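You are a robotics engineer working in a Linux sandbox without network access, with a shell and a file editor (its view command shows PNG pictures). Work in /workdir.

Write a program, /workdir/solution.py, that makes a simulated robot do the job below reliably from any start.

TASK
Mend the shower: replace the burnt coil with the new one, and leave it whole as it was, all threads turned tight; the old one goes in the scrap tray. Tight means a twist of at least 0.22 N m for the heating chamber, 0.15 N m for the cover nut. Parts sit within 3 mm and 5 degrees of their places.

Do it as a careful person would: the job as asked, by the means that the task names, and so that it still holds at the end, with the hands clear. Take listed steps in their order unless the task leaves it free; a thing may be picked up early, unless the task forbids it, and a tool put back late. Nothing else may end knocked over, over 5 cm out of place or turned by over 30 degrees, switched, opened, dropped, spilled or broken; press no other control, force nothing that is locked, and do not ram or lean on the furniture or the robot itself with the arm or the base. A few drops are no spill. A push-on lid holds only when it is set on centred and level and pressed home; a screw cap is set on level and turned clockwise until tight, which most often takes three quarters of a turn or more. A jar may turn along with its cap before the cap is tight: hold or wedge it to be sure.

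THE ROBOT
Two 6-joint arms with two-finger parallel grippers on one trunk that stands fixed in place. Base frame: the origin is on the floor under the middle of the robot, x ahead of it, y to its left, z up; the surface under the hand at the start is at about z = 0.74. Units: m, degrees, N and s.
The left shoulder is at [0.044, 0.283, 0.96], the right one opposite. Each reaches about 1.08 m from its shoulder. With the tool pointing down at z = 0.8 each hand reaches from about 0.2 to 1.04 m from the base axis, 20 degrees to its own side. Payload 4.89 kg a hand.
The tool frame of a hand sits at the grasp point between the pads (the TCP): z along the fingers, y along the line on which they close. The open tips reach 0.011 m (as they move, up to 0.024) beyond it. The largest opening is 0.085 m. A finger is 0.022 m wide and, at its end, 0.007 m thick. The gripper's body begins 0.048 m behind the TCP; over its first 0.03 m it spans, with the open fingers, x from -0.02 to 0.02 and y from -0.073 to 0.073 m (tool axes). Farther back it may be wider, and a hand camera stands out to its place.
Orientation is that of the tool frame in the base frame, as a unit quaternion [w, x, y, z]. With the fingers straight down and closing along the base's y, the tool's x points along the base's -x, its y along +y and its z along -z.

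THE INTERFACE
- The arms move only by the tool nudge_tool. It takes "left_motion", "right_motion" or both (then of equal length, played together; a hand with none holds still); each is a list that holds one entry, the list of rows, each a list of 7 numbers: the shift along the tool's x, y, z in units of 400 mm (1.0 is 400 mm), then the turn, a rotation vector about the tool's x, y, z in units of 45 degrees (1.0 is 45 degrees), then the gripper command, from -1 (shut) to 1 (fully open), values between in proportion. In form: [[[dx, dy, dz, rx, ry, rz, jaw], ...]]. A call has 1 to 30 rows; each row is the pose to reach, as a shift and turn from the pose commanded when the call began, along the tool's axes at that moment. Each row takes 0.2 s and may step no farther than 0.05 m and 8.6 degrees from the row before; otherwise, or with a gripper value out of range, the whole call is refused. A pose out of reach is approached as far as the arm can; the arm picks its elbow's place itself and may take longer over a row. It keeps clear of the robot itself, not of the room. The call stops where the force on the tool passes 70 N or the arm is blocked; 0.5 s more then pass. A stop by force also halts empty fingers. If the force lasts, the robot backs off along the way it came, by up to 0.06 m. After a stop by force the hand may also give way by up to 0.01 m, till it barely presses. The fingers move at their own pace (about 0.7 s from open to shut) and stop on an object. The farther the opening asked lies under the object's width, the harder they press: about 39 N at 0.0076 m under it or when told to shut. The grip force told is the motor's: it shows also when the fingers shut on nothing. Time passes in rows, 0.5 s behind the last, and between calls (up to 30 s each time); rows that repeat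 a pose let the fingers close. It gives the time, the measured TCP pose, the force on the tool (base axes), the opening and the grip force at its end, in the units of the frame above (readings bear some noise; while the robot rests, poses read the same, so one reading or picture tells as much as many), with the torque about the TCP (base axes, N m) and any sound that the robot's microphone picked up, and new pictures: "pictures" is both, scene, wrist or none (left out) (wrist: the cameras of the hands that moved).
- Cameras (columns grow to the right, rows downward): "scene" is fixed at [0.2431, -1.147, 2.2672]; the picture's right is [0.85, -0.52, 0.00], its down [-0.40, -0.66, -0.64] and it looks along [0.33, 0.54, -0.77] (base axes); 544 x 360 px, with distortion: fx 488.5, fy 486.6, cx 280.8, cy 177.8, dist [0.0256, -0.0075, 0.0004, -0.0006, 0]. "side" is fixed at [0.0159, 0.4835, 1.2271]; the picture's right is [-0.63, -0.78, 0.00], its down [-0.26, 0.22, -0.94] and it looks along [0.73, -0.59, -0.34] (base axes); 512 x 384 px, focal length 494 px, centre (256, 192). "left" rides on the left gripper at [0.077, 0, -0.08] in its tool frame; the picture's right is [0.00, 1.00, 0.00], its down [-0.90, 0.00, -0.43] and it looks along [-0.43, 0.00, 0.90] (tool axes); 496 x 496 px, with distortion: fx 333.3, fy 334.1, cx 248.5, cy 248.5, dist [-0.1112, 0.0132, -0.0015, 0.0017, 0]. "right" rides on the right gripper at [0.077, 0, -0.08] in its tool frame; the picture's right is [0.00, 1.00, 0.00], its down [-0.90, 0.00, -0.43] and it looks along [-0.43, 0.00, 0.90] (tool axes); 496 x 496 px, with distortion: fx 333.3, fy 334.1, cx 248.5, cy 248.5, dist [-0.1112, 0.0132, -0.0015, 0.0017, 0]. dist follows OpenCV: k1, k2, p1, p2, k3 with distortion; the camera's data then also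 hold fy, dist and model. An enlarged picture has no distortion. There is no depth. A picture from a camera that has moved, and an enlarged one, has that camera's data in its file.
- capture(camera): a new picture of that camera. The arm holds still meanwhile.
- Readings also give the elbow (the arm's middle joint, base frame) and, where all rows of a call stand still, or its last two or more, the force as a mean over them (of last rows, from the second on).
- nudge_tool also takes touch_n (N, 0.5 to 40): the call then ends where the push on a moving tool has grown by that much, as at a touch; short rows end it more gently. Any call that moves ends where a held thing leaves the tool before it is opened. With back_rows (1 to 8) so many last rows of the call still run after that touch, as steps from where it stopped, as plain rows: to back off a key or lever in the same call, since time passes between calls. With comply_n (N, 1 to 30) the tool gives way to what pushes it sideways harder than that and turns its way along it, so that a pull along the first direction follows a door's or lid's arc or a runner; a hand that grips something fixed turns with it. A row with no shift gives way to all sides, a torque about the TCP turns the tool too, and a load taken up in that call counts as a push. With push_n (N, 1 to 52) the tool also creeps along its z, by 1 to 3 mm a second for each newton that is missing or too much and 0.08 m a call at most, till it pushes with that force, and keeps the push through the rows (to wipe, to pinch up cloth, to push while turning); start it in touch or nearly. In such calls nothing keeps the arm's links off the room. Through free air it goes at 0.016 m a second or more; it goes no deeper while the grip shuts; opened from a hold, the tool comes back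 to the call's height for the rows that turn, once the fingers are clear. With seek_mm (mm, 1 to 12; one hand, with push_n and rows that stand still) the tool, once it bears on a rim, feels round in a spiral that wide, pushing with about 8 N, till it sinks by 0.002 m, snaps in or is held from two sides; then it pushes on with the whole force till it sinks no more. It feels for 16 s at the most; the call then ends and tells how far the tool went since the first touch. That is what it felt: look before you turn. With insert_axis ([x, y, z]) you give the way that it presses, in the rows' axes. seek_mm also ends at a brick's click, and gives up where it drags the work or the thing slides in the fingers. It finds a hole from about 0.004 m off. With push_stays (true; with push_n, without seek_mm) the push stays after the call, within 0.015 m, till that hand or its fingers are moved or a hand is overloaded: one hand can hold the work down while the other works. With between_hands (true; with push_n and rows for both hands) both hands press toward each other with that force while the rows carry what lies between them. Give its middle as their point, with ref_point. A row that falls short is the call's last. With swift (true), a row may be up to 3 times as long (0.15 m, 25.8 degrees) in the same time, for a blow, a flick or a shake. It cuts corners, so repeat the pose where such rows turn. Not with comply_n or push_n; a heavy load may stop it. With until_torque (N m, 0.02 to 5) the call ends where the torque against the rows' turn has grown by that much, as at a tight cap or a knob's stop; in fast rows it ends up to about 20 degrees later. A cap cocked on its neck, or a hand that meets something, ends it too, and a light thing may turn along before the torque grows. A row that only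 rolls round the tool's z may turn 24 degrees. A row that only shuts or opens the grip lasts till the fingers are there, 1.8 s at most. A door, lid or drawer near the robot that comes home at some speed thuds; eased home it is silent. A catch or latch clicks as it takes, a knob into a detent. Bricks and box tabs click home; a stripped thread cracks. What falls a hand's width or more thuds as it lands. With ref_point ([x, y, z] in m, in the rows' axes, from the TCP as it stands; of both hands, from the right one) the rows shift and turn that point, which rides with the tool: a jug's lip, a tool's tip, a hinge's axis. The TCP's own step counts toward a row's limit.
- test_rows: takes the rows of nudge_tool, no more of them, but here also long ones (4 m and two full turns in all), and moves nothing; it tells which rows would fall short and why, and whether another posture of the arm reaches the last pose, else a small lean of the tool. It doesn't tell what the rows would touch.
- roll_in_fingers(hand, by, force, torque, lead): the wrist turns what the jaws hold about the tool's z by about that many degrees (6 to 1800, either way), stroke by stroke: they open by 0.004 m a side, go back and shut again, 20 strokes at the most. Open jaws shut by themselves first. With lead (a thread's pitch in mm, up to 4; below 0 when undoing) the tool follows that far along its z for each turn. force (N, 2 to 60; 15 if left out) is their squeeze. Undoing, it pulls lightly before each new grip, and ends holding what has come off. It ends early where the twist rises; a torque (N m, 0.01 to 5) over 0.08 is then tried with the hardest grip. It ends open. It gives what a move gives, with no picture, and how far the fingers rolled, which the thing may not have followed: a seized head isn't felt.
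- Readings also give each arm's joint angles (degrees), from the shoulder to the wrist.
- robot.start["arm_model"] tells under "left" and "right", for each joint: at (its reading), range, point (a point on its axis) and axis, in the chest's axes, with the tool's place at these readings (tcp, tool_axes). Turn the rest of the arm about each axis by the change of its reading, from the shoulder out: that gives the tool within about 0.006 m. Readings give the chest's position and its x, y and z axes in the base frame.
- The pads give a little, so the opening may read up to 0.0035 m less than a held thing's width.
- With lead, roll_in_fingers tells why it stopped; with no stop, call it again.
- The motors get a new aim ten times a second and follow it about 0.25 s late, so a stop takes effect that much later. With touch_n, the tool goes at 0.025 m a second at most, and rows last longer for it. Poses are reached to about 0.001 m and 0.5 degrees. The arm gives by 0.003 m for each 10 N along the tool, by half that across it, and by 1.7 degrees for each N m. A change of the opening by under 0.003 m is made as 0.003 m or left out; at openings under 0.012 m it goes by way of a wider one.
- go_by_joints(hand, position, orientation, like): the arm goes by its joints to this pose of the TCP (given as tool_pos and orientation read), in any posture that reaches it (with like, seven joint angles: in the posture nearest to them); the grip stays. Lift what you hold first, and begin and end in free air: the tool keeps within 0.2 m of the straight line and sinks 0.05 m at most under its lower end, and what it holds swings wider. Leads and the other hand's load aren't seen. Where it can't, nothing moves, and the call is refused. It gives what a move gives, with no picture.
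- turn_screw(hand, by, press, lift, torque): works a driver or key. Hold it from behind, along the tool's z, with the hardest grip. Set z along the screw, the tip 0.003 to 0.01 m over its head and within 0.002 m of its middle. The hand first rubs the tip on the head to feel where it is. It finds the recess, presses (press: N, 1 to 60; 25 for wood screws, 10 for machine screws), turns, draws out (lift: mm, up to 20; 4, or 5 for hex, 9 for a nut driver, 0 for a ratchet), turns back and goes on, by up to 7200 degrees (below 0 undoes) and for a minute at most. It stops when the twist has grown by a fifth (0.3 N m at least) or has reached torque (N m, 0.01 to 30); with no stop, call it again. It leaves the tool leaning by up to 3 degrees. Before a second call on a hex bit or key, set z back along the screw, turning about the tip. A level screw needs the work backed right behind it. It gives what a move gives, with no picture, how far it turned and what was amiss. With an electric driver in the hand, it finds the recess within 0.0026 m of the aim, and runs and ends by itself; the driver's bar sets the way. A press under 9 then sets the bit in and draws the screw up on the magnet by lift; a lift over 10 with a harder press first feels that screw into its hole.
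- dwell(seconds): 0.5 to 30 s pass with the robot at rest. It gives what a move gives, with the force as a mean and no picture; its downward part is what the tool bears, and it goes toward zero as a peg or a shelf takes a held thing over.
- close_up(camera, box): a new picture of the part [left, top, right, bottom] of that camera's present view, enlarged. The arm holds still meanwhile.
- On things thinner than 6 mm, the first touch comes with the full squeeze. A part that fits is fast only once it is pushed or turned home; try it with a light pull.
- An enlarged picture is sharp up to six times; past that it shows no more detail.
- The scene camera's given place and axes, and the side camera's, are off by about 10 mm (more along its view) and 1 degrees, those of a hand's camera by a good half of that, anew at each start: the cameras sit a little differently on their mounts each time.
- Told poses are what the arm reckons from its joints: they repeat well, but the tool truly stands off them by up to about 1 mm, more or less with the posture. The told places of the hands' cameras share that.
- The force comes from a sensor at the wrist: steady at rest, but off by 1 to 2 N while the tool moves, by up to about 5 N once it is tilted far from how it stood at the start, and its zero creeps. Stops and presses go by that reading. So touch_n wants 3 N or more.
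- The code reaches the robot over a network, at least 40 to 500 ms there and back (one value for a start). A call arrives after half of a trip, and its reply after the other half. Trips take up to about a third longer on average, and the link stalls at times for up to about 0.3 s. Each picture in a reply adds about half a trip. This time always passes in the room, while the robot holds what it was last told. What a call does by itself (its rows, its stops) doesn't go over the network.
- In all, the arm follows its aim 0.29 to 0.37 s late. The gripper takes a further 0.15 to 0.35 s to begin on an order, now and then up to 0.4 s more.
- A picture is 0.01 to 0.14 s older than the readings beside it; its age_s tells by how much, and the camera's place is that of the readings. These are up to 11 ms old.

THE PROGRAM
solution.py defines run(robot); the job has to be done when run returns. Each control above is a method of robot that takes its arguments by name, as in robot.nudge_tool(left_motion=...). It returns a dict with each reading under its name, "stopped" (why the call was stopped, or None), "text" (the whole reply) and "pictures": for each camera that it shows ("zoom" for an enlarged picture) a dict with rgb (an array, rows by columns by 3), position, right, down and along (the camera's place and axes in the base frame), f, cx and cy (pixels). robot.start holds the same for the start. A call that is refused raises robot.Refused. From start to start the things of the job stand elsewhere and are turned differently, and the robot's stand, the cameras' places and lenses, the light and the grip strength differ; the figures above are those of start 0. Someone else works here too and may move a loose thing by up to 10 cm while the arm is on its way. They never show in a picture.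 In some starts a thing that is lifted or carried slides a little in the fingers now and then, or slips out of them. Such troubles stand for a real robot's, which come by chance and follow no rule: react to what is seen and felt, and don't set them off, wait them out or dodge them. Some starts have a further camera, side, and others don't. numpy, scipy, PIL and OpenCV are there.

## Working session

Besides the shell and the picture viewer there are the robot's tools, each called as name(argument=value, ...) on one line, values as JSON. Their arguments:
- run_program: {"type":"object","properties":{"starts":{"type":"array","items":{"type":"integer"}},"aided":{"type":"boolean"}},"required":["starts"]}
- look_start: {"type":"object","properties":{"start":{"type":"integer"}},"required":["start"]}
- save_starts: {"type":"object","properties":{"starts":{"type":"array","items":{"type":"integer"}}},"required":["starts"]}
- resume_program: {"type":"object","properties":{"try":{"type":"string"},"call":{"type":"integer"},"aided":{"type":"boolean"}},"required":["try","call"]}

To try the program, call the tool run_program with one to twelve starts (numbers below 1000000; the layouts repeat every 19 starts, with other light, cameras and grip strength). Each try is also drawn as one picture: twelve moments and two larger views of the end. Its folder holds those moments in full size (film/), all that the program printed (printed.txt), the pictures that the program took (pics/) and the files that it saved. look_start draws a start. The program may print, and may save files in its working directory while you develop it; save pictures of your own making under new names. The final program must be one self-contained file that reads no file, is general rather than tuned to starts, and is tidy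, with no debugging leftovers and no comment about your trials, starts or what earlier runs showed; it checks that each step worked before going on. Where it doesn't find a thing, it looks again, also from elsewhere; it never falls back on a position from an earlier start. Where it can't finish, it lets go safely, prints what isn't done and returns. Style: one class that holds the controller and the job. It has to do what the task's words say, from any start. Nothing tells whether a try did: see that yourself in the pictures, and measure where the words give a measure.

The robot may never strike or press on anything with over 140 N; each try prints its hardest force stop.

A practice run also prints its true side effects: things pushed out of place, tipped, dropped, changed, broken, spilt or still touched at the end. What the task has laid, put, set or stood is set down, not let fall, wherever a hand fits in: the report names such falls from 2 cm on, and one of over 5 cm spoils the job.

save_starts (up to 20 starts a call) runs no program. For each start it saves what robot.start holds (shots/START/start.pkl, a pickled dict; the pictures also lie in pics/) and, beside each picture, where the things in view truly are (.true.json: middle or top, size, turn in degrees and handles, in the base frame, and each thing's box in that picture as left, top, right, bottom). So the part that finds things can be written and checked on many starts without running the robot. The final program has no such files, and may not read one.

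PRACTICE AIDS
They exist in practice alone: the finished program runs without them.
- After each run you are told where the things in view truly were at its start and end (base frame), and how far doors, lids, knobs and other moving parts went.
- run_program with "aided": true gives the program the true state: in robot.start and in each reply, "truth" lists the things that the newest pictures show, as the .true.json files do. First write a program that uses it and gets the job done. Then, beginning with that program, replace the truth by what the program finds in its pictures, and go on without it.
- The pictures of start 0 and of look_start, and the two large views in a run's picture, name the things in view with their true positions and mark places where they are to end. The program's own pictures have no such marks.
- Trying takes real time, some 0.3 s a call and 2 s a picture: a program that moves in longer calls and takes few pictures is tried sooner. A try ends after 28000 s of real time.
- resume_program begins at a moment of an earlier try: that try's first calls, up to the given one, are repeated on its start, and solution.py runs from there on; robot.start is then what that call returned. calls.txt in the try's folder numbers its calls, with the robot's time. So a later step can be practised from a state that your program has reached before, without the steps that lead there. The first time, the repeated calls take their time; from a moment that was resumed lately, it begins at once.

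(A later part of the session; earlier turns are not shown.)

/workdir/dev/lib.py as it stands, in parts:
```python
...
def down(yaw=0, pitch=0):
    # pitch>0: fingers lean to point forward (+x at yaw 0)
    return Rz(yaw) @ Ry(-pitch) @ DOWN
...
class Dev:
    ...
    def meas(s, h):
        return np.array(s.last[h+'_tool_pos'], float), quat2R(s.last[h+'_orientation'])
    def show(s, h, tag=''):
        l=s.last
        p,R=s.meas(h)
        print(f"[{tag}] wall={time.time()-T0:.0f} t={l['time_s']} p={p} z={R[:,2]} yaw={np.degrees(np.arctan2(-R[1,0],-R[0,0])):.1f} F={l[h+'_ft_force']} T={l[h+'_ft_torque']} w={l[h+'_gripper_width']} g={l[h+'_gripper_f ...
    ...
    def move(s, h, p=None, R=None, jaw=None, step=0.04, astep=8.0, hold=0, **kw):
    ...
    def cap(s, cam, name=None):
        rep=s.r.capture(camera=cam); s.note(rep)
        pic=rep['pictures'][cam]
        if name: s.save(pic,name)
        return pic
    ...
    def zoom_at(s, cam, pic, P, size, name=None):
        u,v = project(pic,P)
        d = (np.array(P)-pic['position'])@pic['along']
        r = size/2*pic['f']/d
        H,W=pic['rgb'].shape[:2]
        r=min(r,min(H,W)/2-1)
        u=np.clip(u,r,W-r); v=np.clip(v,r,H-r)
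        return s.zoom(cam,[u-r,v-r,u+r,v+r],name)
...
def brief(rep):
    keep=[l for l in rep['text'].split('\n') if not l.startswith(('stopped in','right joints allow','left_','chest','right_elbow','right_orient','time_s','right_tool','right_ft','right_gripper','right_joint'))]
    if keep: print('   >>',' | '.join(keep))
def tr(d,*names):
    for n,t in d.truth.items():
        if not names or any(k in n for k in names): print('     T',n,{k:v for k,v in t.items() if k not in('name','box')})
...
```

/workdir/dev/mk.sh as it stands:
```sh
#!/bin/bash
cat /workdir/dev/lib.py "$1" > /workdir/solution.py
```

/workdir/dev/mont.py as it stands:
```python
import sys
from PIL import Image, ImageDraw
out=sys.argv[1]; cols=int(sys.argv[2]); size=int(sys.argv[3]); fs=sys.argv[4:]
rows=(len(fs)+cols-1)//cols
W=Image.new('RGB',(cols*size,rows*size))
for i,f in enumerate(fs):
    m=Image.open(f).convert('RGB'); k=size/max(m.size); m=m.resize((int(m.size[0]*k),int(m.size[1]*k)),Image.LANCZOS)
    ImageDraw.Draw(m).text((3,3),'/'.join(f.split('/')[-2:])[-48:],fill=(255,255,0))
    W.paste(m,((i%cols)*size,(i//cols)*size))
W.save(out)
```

resume_program(try="007_start0", call=150, aided=true)

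```text
start 0: the program ran to its end; ended at 290 s after 33 calls; force stops 0; side effects: none; picture: runs/008_start0/film.png
truly, at the start (base frame, m): spray cover middle [0.76, -0.1, 0.859], turned -90.0 degrees; rubber washer middle [0.76, -0.1, 0.907], turned -90.0 degrees; new coil middle [0.783, -0.381, 0.753], turned -135.0 degrees; cover nut middle [0.76, -0.1, 0.921], turned -90.0 degrees; shower scrap top [0.72, 0.23, 0.744], turned -90.0 degrees
truly, at the end (base frame, m): scale sieve middle [0.681, 0.081, 0.804], turned 15.0 degrees; spray cover middle [0.561, -0.2, 0.784], turned -90.0 degrees; rubber washer middle [0.601, -0.03, 0.744], turned -90.0 degrees; new coil middle [0.785, -0.385, 0.753], turned -47.0 degrees; heating chamber middle [0.681, 0.081, 0.794], turned 15.0 degrees; cover nut middle [0.601, 0.051, 0.75], turned -15.0 degrees; burnt coil middle [0.703, 0.21, 0.769], turned -90.0 degrees; shower scrap top [0.72, 0.23, 0.744], turned -90.0 degrees; leaflet middle [0.982, -0.412, 0.873], turned -82.0 degrees
[ 0.7592 -0.0996  0.8626] z=[-0.002  0.    -1.   ] yaw=-0.0 F=[-0.3, 0.1, 0.9] T=[-0.03, -0.05, -0.01] w=0.0269 g=39.1 j6=14.6 stop=None
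   >> right_mean force: [-0.11, -0.01, 0.9]
[pull] wall=116 t=257.7 p=[ 0.759  -0.0997  0.8647] z=[-0.002  0.    -1.   ] yaw=-0.0 F=[0.2, -0.4, 0.3] T=[0.04, 0.02, 0.0] w=0.0269 g=39.1 j6=14.6 stop=None
   >> right_mean force: [0.05, -0.28, 0.43]
[pull] wall=118 t=259.1 p=[ 0.7589 -0.0997  0.8656] z=[-0.002  0.    -1.   ] yaw=-0.0 F=[0.3, -0.1, 0.2] T=[0.0, 0.02, -0.01] w=0.0269 g=38.8 j6=14.6 stop=None
   >> right_mean force: [0.24, -0.11, 0.13]
[pull] wall=119 t=260.5 p=[ 0.7592 -0.1     0.8677] z=[-0.002  0.    -1.   ] yaw=-0.0 F=[0.6, 0.2, 0.6] T=[-0.03, 0.07, -0.01] w=0.0269 g=39.3 j6=14.6 stop=None
   >> right_mean force: [0.56, 0.16, 0.55]
[pull] wall=121 t=261.9 p=[ 0.759  -0.0998  0.8692] z=[-0.002  0.    -1.   ] yaw=-0.0 F=[0.7, 0.7, 0.4] T=[-0.09, 0.09, -0.01] w=0.0269 g=39.0 j6=14.6 stop=None
   >> right_mean force: [0.69, 0.71, 0.37]
[pull] wall=122 t=263.4 p=[ 0.7591 -0.0995  0.8701] z=[-0.002  0.    -1.   ] yaw=-0.0 F=[0.3, 1.0, 0.7] T=[-0.14, 0.03, 0.0] w=0.0269 g=38.6 j6=14.6 stop=None
   >> right_mean force: [0.4, 1.04, 0.6]
[pull] wall=123 t=264.8 p=[ 0.7591 -0.0996  0.872 ] z=[-0.002  0.    -1.   ] yaw=-0.0 F=[0.1, 1.0, 0.4] T=[-0.14, 0.0, -0.01] w=0.0269 g=38.7 j6=14.6 stop=None
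   >> right_mean force: [0.08, 0.95, 0.29]
[up] wall=126 t=267.6 p=[ 0.7596 -0.1     0.9186] z=[-0.002  0.    -1.   ] yaw=-0.0 F=[-0.5, -0.4, 0.4] T=[0.05, -0.08, -0.01] w=0.0269 g=38.3 j6=14.6 stop=None
     T burnt coil {'centre': [0.76, -0.1, 0.894], 'size': [0.027, 0.027, 0.051], 'yaw': -90.0, 'tilt': 0, 'foot_top_z': [0.868, 0.919]}
[tray] wall=131 t=270.7 p=[0.702  0.2096 0.9297] z=[ 0.     0.002 -1.   ] yaw=-0.0 F=[-0.6, 0.0, 0.3] T=[0.0, -0.08, 0.0] w=0.0269 g=39.0 j6=35.9 stop=None
[tray] wall=133 t=272.1 p=[0.7023 0.2095 0.8095] z=[-0.002  0.    -1.   ] yaw=-0.0 F=[0.3, -0.6, 0.0] T=[0.08, 0.05, 0.02] w=0.0269 g=38.8 j6=35.9 stop=None
[touch] wall=136 t=274.4 p=[0.7023 0.2095 0.7942] z=[ 0.  0. -1.] yaw=-0.0 F=[0.0, 0.2, 0.5] T=[-0.02, -0.06, 0.02] w=0.0269 g=38.8 j6=35.9 stop=stopped in row 8 (right hand): the force on the tool changed by as muc
     T burnt coil {'centre': [0.703, 0.21, 0.769], 'size': [0.027, 0.027, 0.051], 'yaw': -90.0, 'tilt': 0, 'foot_top_z': [0.744, 0.795]}
     T new coil {'centre': [0.785, -0.385, 0.753], 'size': [0.027, 0.027, 0.051], 'yaw': -47.0, 'tilt': 90, 'foot_top_z': [0.737, 0.769]}
```

```bash
cd /workdir; cat runs/008*/printed.txt; tail -3 runs/008*/calls.txt; cd runs/008*; python3 ../../dev/mont.py ../../dev/v.png 3 640 old_held.png tray.png sockz.png sock2z.png sock_side.png newz.png
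```

```text
[] wall=106 t=248.3 p=[ 0.7591 -0.0996  0.9195] z=[-0.002  0.    -1.   ] yaw=-0.0 F=[0.4, 0.2, 0.8] T=[-0.02, 0.03, 0.0] w=0.0451 g=0.1 j6=14.6 stop=None
[] wall=108 t=250.5 p=[ 0.7591 -0.0994  0.8584] z=[-0.002  0.    -1.   ] yaw=-0.0 F=[0.0, -0.5, 1.3] T=[0.07, -0.01, -0.01] w=0.0451 g=0.1 j6=14.6 stop=None
[grip] wall=109 t=252.1 p=[ 0.759  -0.0997  0.8583] z=[-0.002  0.    -1.   ] yaw=-0.0 F=[0.0, -2.0, 1.7] T=[-0.02, -0.02, 0.0] w=0.0269 g=38.6 j6=14.6 stop=None
[pull] wall=111 t=253.5 p=[ 0.759  -0.0998  0.8583] z=[-0.002  0.    -1.   ] yaw=-0.0 F=[0.1, -0.6, -1.5] T=[0.0, -0.03, -0.02] w=0.0269 g=38.8 j6=14.6 stop=None
   >> right_mean force: [0.36, -0.76, -1.02]
[pull] wall=113 t=254.9 p=[ 0.759  -0.0999  0.8615] z=[-0.002  0.    -1.   ] yaw=-0.0 F=[0.3, 0.2, 0.8] T=[-0.04, 0.05, 0.01] w=0.0269 g=38.9 j6=14.6 stop=None
   >> right_mean force: [0.2, -0.08, -0.08] | heard: pop
[pull] wall=115 t=256.3 p=[ 0.7592 -0.0996  0.8626] z=[-0.002  0.    -1.   ] yaw=-0.0 F=[-0.3, 0.1, 0.9] T=[-0.03, -0.05, -0.01] w=0.0269 g=39.1 j6=14.6 stop=None
   >> right_mean force: [-0.11, -0.01, 0.9]
[pull] wall=116 t=257.7 p=[ 0.759  -0.0997  0.8647] z=[-0.002  0.    -1.   ] yaw=-0.0 F=[0.2, -0.4, 0.3] T=[0.04, 0.02, 0.0] w=0.0269 g=39.1 j6=14.6 stop=None
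   >> right_mean force: [0.05, -0.28, 0.43]
[pull] wall=118 t=259.1 p=[ 0.7589 -0.0997  0.8656] z=[-0.002  0.    -1.   ] yaw=-0.0 F=[0.3, -0.1, 0.2] T=[0.0, 0.02, -0.01] w=0.0269 g=38.8 j6=14.6 stop=None
   >> right_mean force: [0.24, -0.11, 0.13]
[pull] wall=119 t=260.5 p=[ 0.7592 -0.1     0.8677] z=[-0.002  0.    -1.   ] yaw=-0.0 F=[0.6, 0.2, 0.6] T=[-0.03, 0.07, -0.01] w=0.0269 g=39.3 j6=14.6 stop=None
   >> right_mean force: [0.56, 0.16, 0.55]
[pull] wall=121 t=261.9 p=[ 0.759  -0.0998  0.8692] z=[-0.002  0.    -1.   ] yaw=-0.0 F=[0.7, 0.7, 0.4] T=[-0.09, 0.09, -0.01] w=0.0269 g=39.0 j6=14.6 stop=None
   >> right_mean force: [0.69, 0.71, 0.37]
[pull] wall=122 t=263.4 p=[ 0.7591 -0.0995  0.8701] z=[-0.002  0.    -1.   ] yaw=-0.0 F=[0.3, 1.0, 0.7] T=[-0.14, 0.03, 0.0] w=0.0269 g=38.6 j6=14.6 stop=None
   >> right_mean force: [0.4, 1.04, 0.6]
[pull] wall=123 t=264.8 p=[ 0.7591 -0.0996  0.872 ] z=[-0.002  0.    -1.   ] yaw=-0.0 F=[0.1, 1.0, 0.4] T=[-0.14, 0.0, -0.01] w=0.0269 g=38.7 j6=14.6 stop=None
   >> right_mean force: [0.08, 0.95, 0.29]
[up] wall=126 t=267.6 p=[ 0.7596 -0.1     0.9186] z=[-0.002  0.    -1.   ] yaw=-0.0 F=[-0.5, -0.4, 0.4] T=[0.05, -0.08, -0.01] w=0.0269 g=38.3 j6=14.6 stop=None
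     T burnt coil {'centre': [0.76, -0.1, 0.894], 'size': [0.027, 0.027, 0.051], 'yaw': -90.0, 'tilt': 0, 'foot_top_z': [0.868, 0.919]}
[tray] wall=131 t=270.7 p=[0.702  0.2096 0.9297] z=[ 0.     0.002 -1.   ] yaw=-0.0 F=[-0.6, 0.0, 0.3] T=[0.0, -0.08, 0.0] w=0.0269 g=39.0 j6=35.9 stop=None
[tray] wall=133 t=272.1 p=[0.7023 0.2095 0.8095] z=[-0.002  0.    -1.   ] yaw=-0.0 F=[0.3, -0.6, 0.0] T=[0.08, 0.05, 0.02] w=0.0269 g=38.8 j6=35.9 stop=None
[touch] wall=136 t=274.4 p=[0.7023 0.2095 0.7942] z=[ 0.  0. -1.] yaw=-0.0 F=[0.0, 0.2, 0.5] T=[-0.02, -0.06, 0.02] w=0.0269 g=38.8 j6=35.9 stop=stopped in row 8 (right hand): the force on the tool changed by as muc
     T burnt coil {'centre': [0.703, 0.21, 0.769], 'size': [0.027, 0.027, 0.051], 'yaw': -90.0, 'tilt': 0, 'foot_top_z': [0.744, 0.795]}
     T new coil {'centre': [0.785, -0.385, 0.753], 'size': [0.027, 0.027, 0.051], 'yaw': -47.0, 'tilt': 90, 'foot_top_z': [0.737, 0.769]}
181 289.1 s nudge_tool
182 289.2 s capture
183 289.6 s close_up
```

View /workdir/dev/v.png

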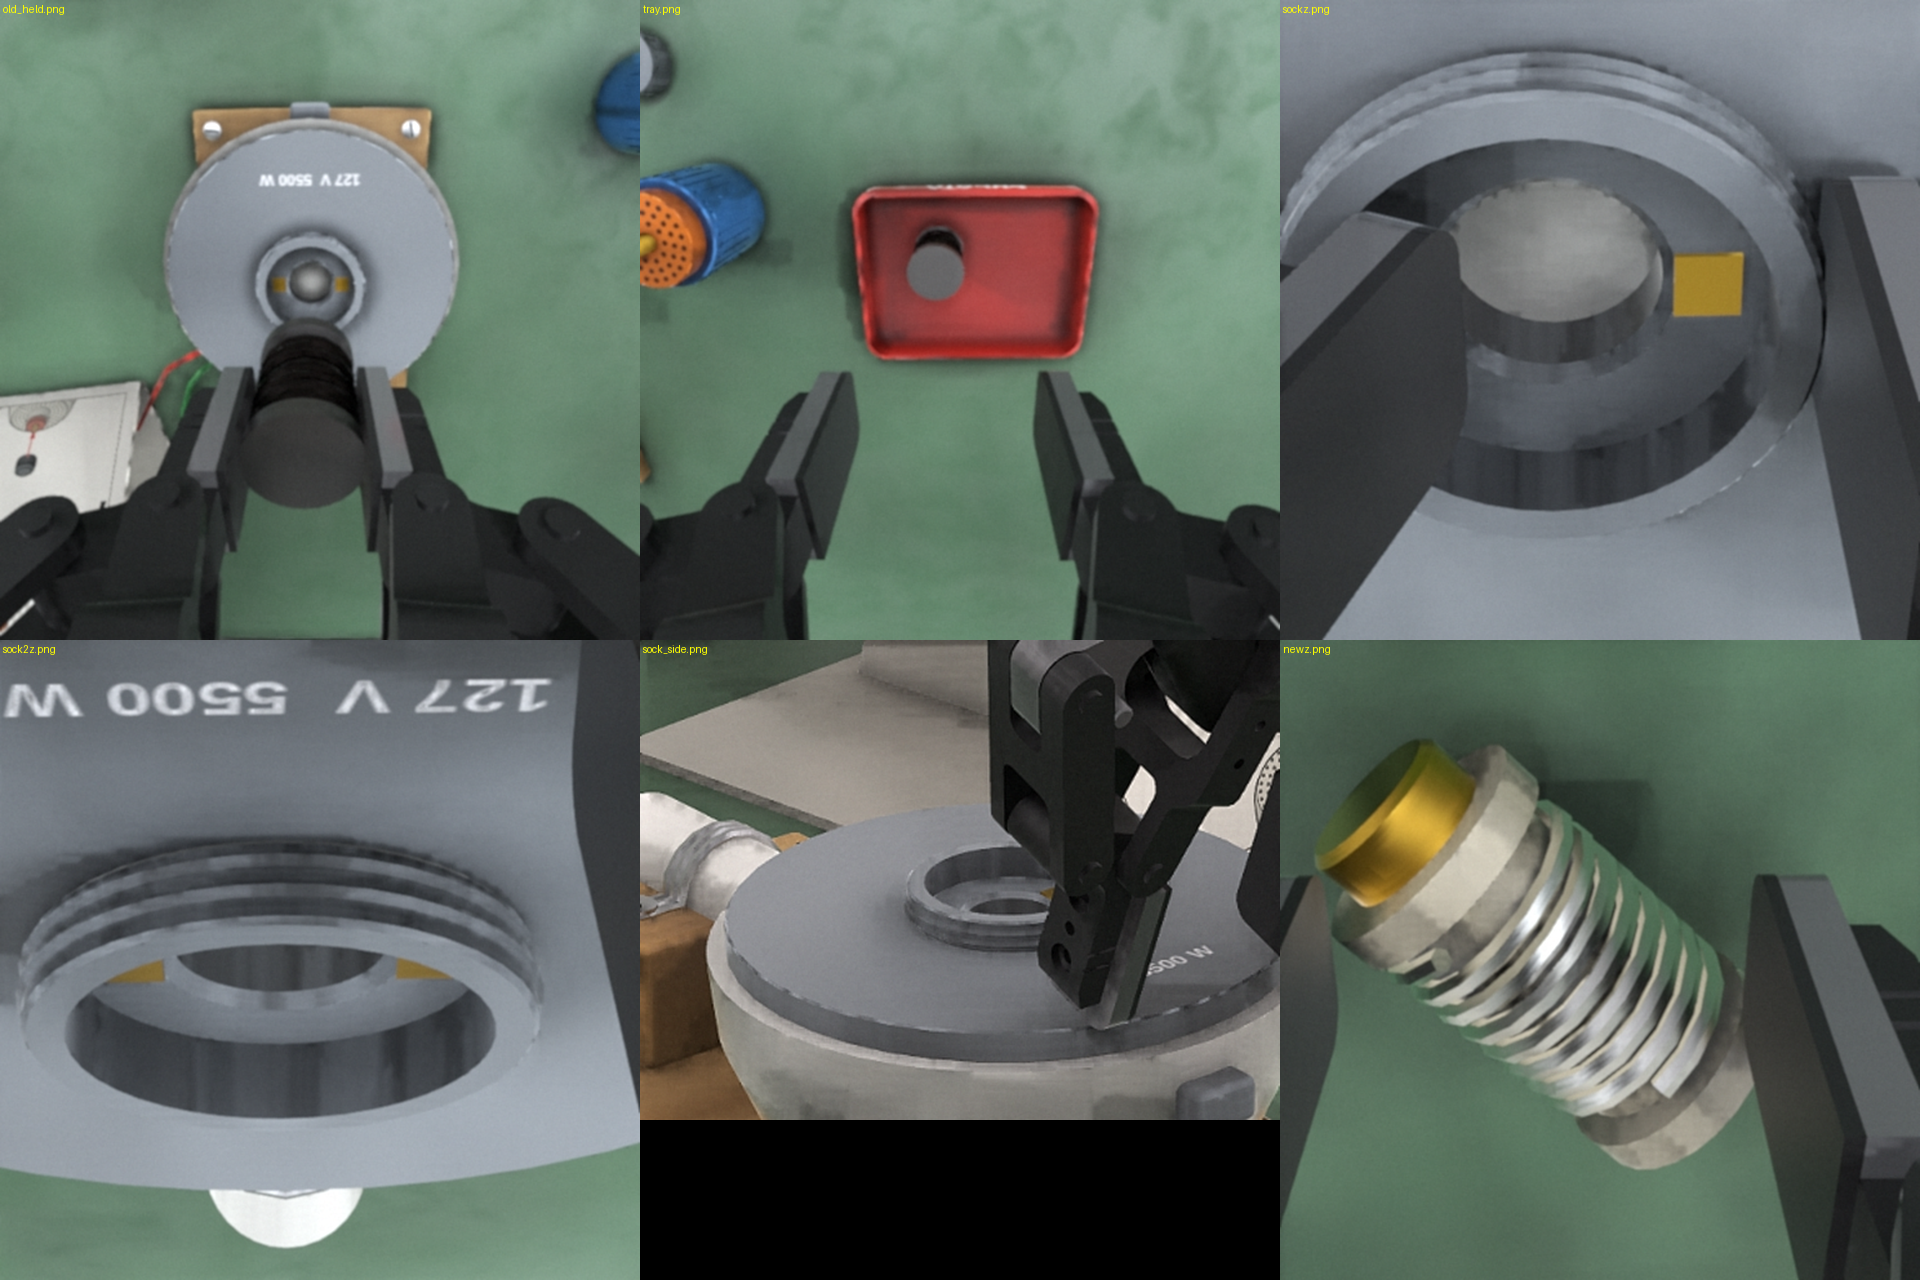

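```bash
cd /workdir; cat > dev/e8.py <<'E'
def run(robot):
    d=Dev(robot); h='right'
    print('wall start',time.time()%100000)
    S=np.array(d.truth['spray cover']['centre'][:2]); C=np.array(d.truth['new coil']['centre'])
    d.move('left',[0.35,0.55,1.15],down(0)); d.show('left'); brief(d.last)
    for k,p in enumerate([(0.66,-0.45,1.17),(0.66,-0.2,1.17),(0.60,0.08,1.17)]):
        d.move(h,p,down(0)); d.show(h); brief(d.last); d.cap(h,f'ov{k}')
    tr(d,'leaflet','tray')
    u=S-[0.06,-0.42]; u/=np.linalg.norm(u); az=np.degrees(np.arctan2(u[1],u[0]))
    P=S-0.04*u
    d.move(h,[*(S-0.12*u),1.08],down(az)); d.show(h); brief(d.last); d.cap(h,'cal0')
    for k,y in enumerate([0,80,160,-80,-160]):
        if k==3: d.move(h,[*P,0.99],down(az))
        d.move(h,[*P,0.99],down(az+y)); d.show(h); brief(d.last); pic=d.cap(h,f'cal{k+1}')
        if k in (0,2): d.zoom_at(h,pic,[*S,0.9],0.13,f'calz{k+1}')
    d.move(h,[*P,0.99],down(az-20))
    d.move(h,[*(S-0.10*u),0.99],down(az,25)); d.show(h); brief(d.last); d.cap(h,'cal6')
    d.move(h,[*(S-0.03*u),0.96],down(az)); d.show(h); brief(d.last); d.cap(h,'cal7')
    p,R=d.cmd[h]
    if abs(S[0]-0.76)<0.01 or abs(S[0]-0.91)<0.01:
        for k in range(1,9):
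            d.move(h,p+[0,0.0003*k,0]); print(k, (d.meas(h)[0]-p)*1000)
        for k in range(7,0,-1):
            d.move(h,p+[0,0.0003*k,0]); print(k, (d.meas(h)[0]-p)*1000)
    d.move(h,[*(S-0.1*u),1.02],down(az))
    d.move(h,[C[0]-0.03,C[1],1.02],down(0))
    pic=d.cap(h,'coil'); d.zoom_at(h,pic,C,0.1,'coilz'); tr(d,'coil')
    print('wall end',time.time()%100000)
E
dev/mk.sh dev/e8.py
```

```text
(no output)
```

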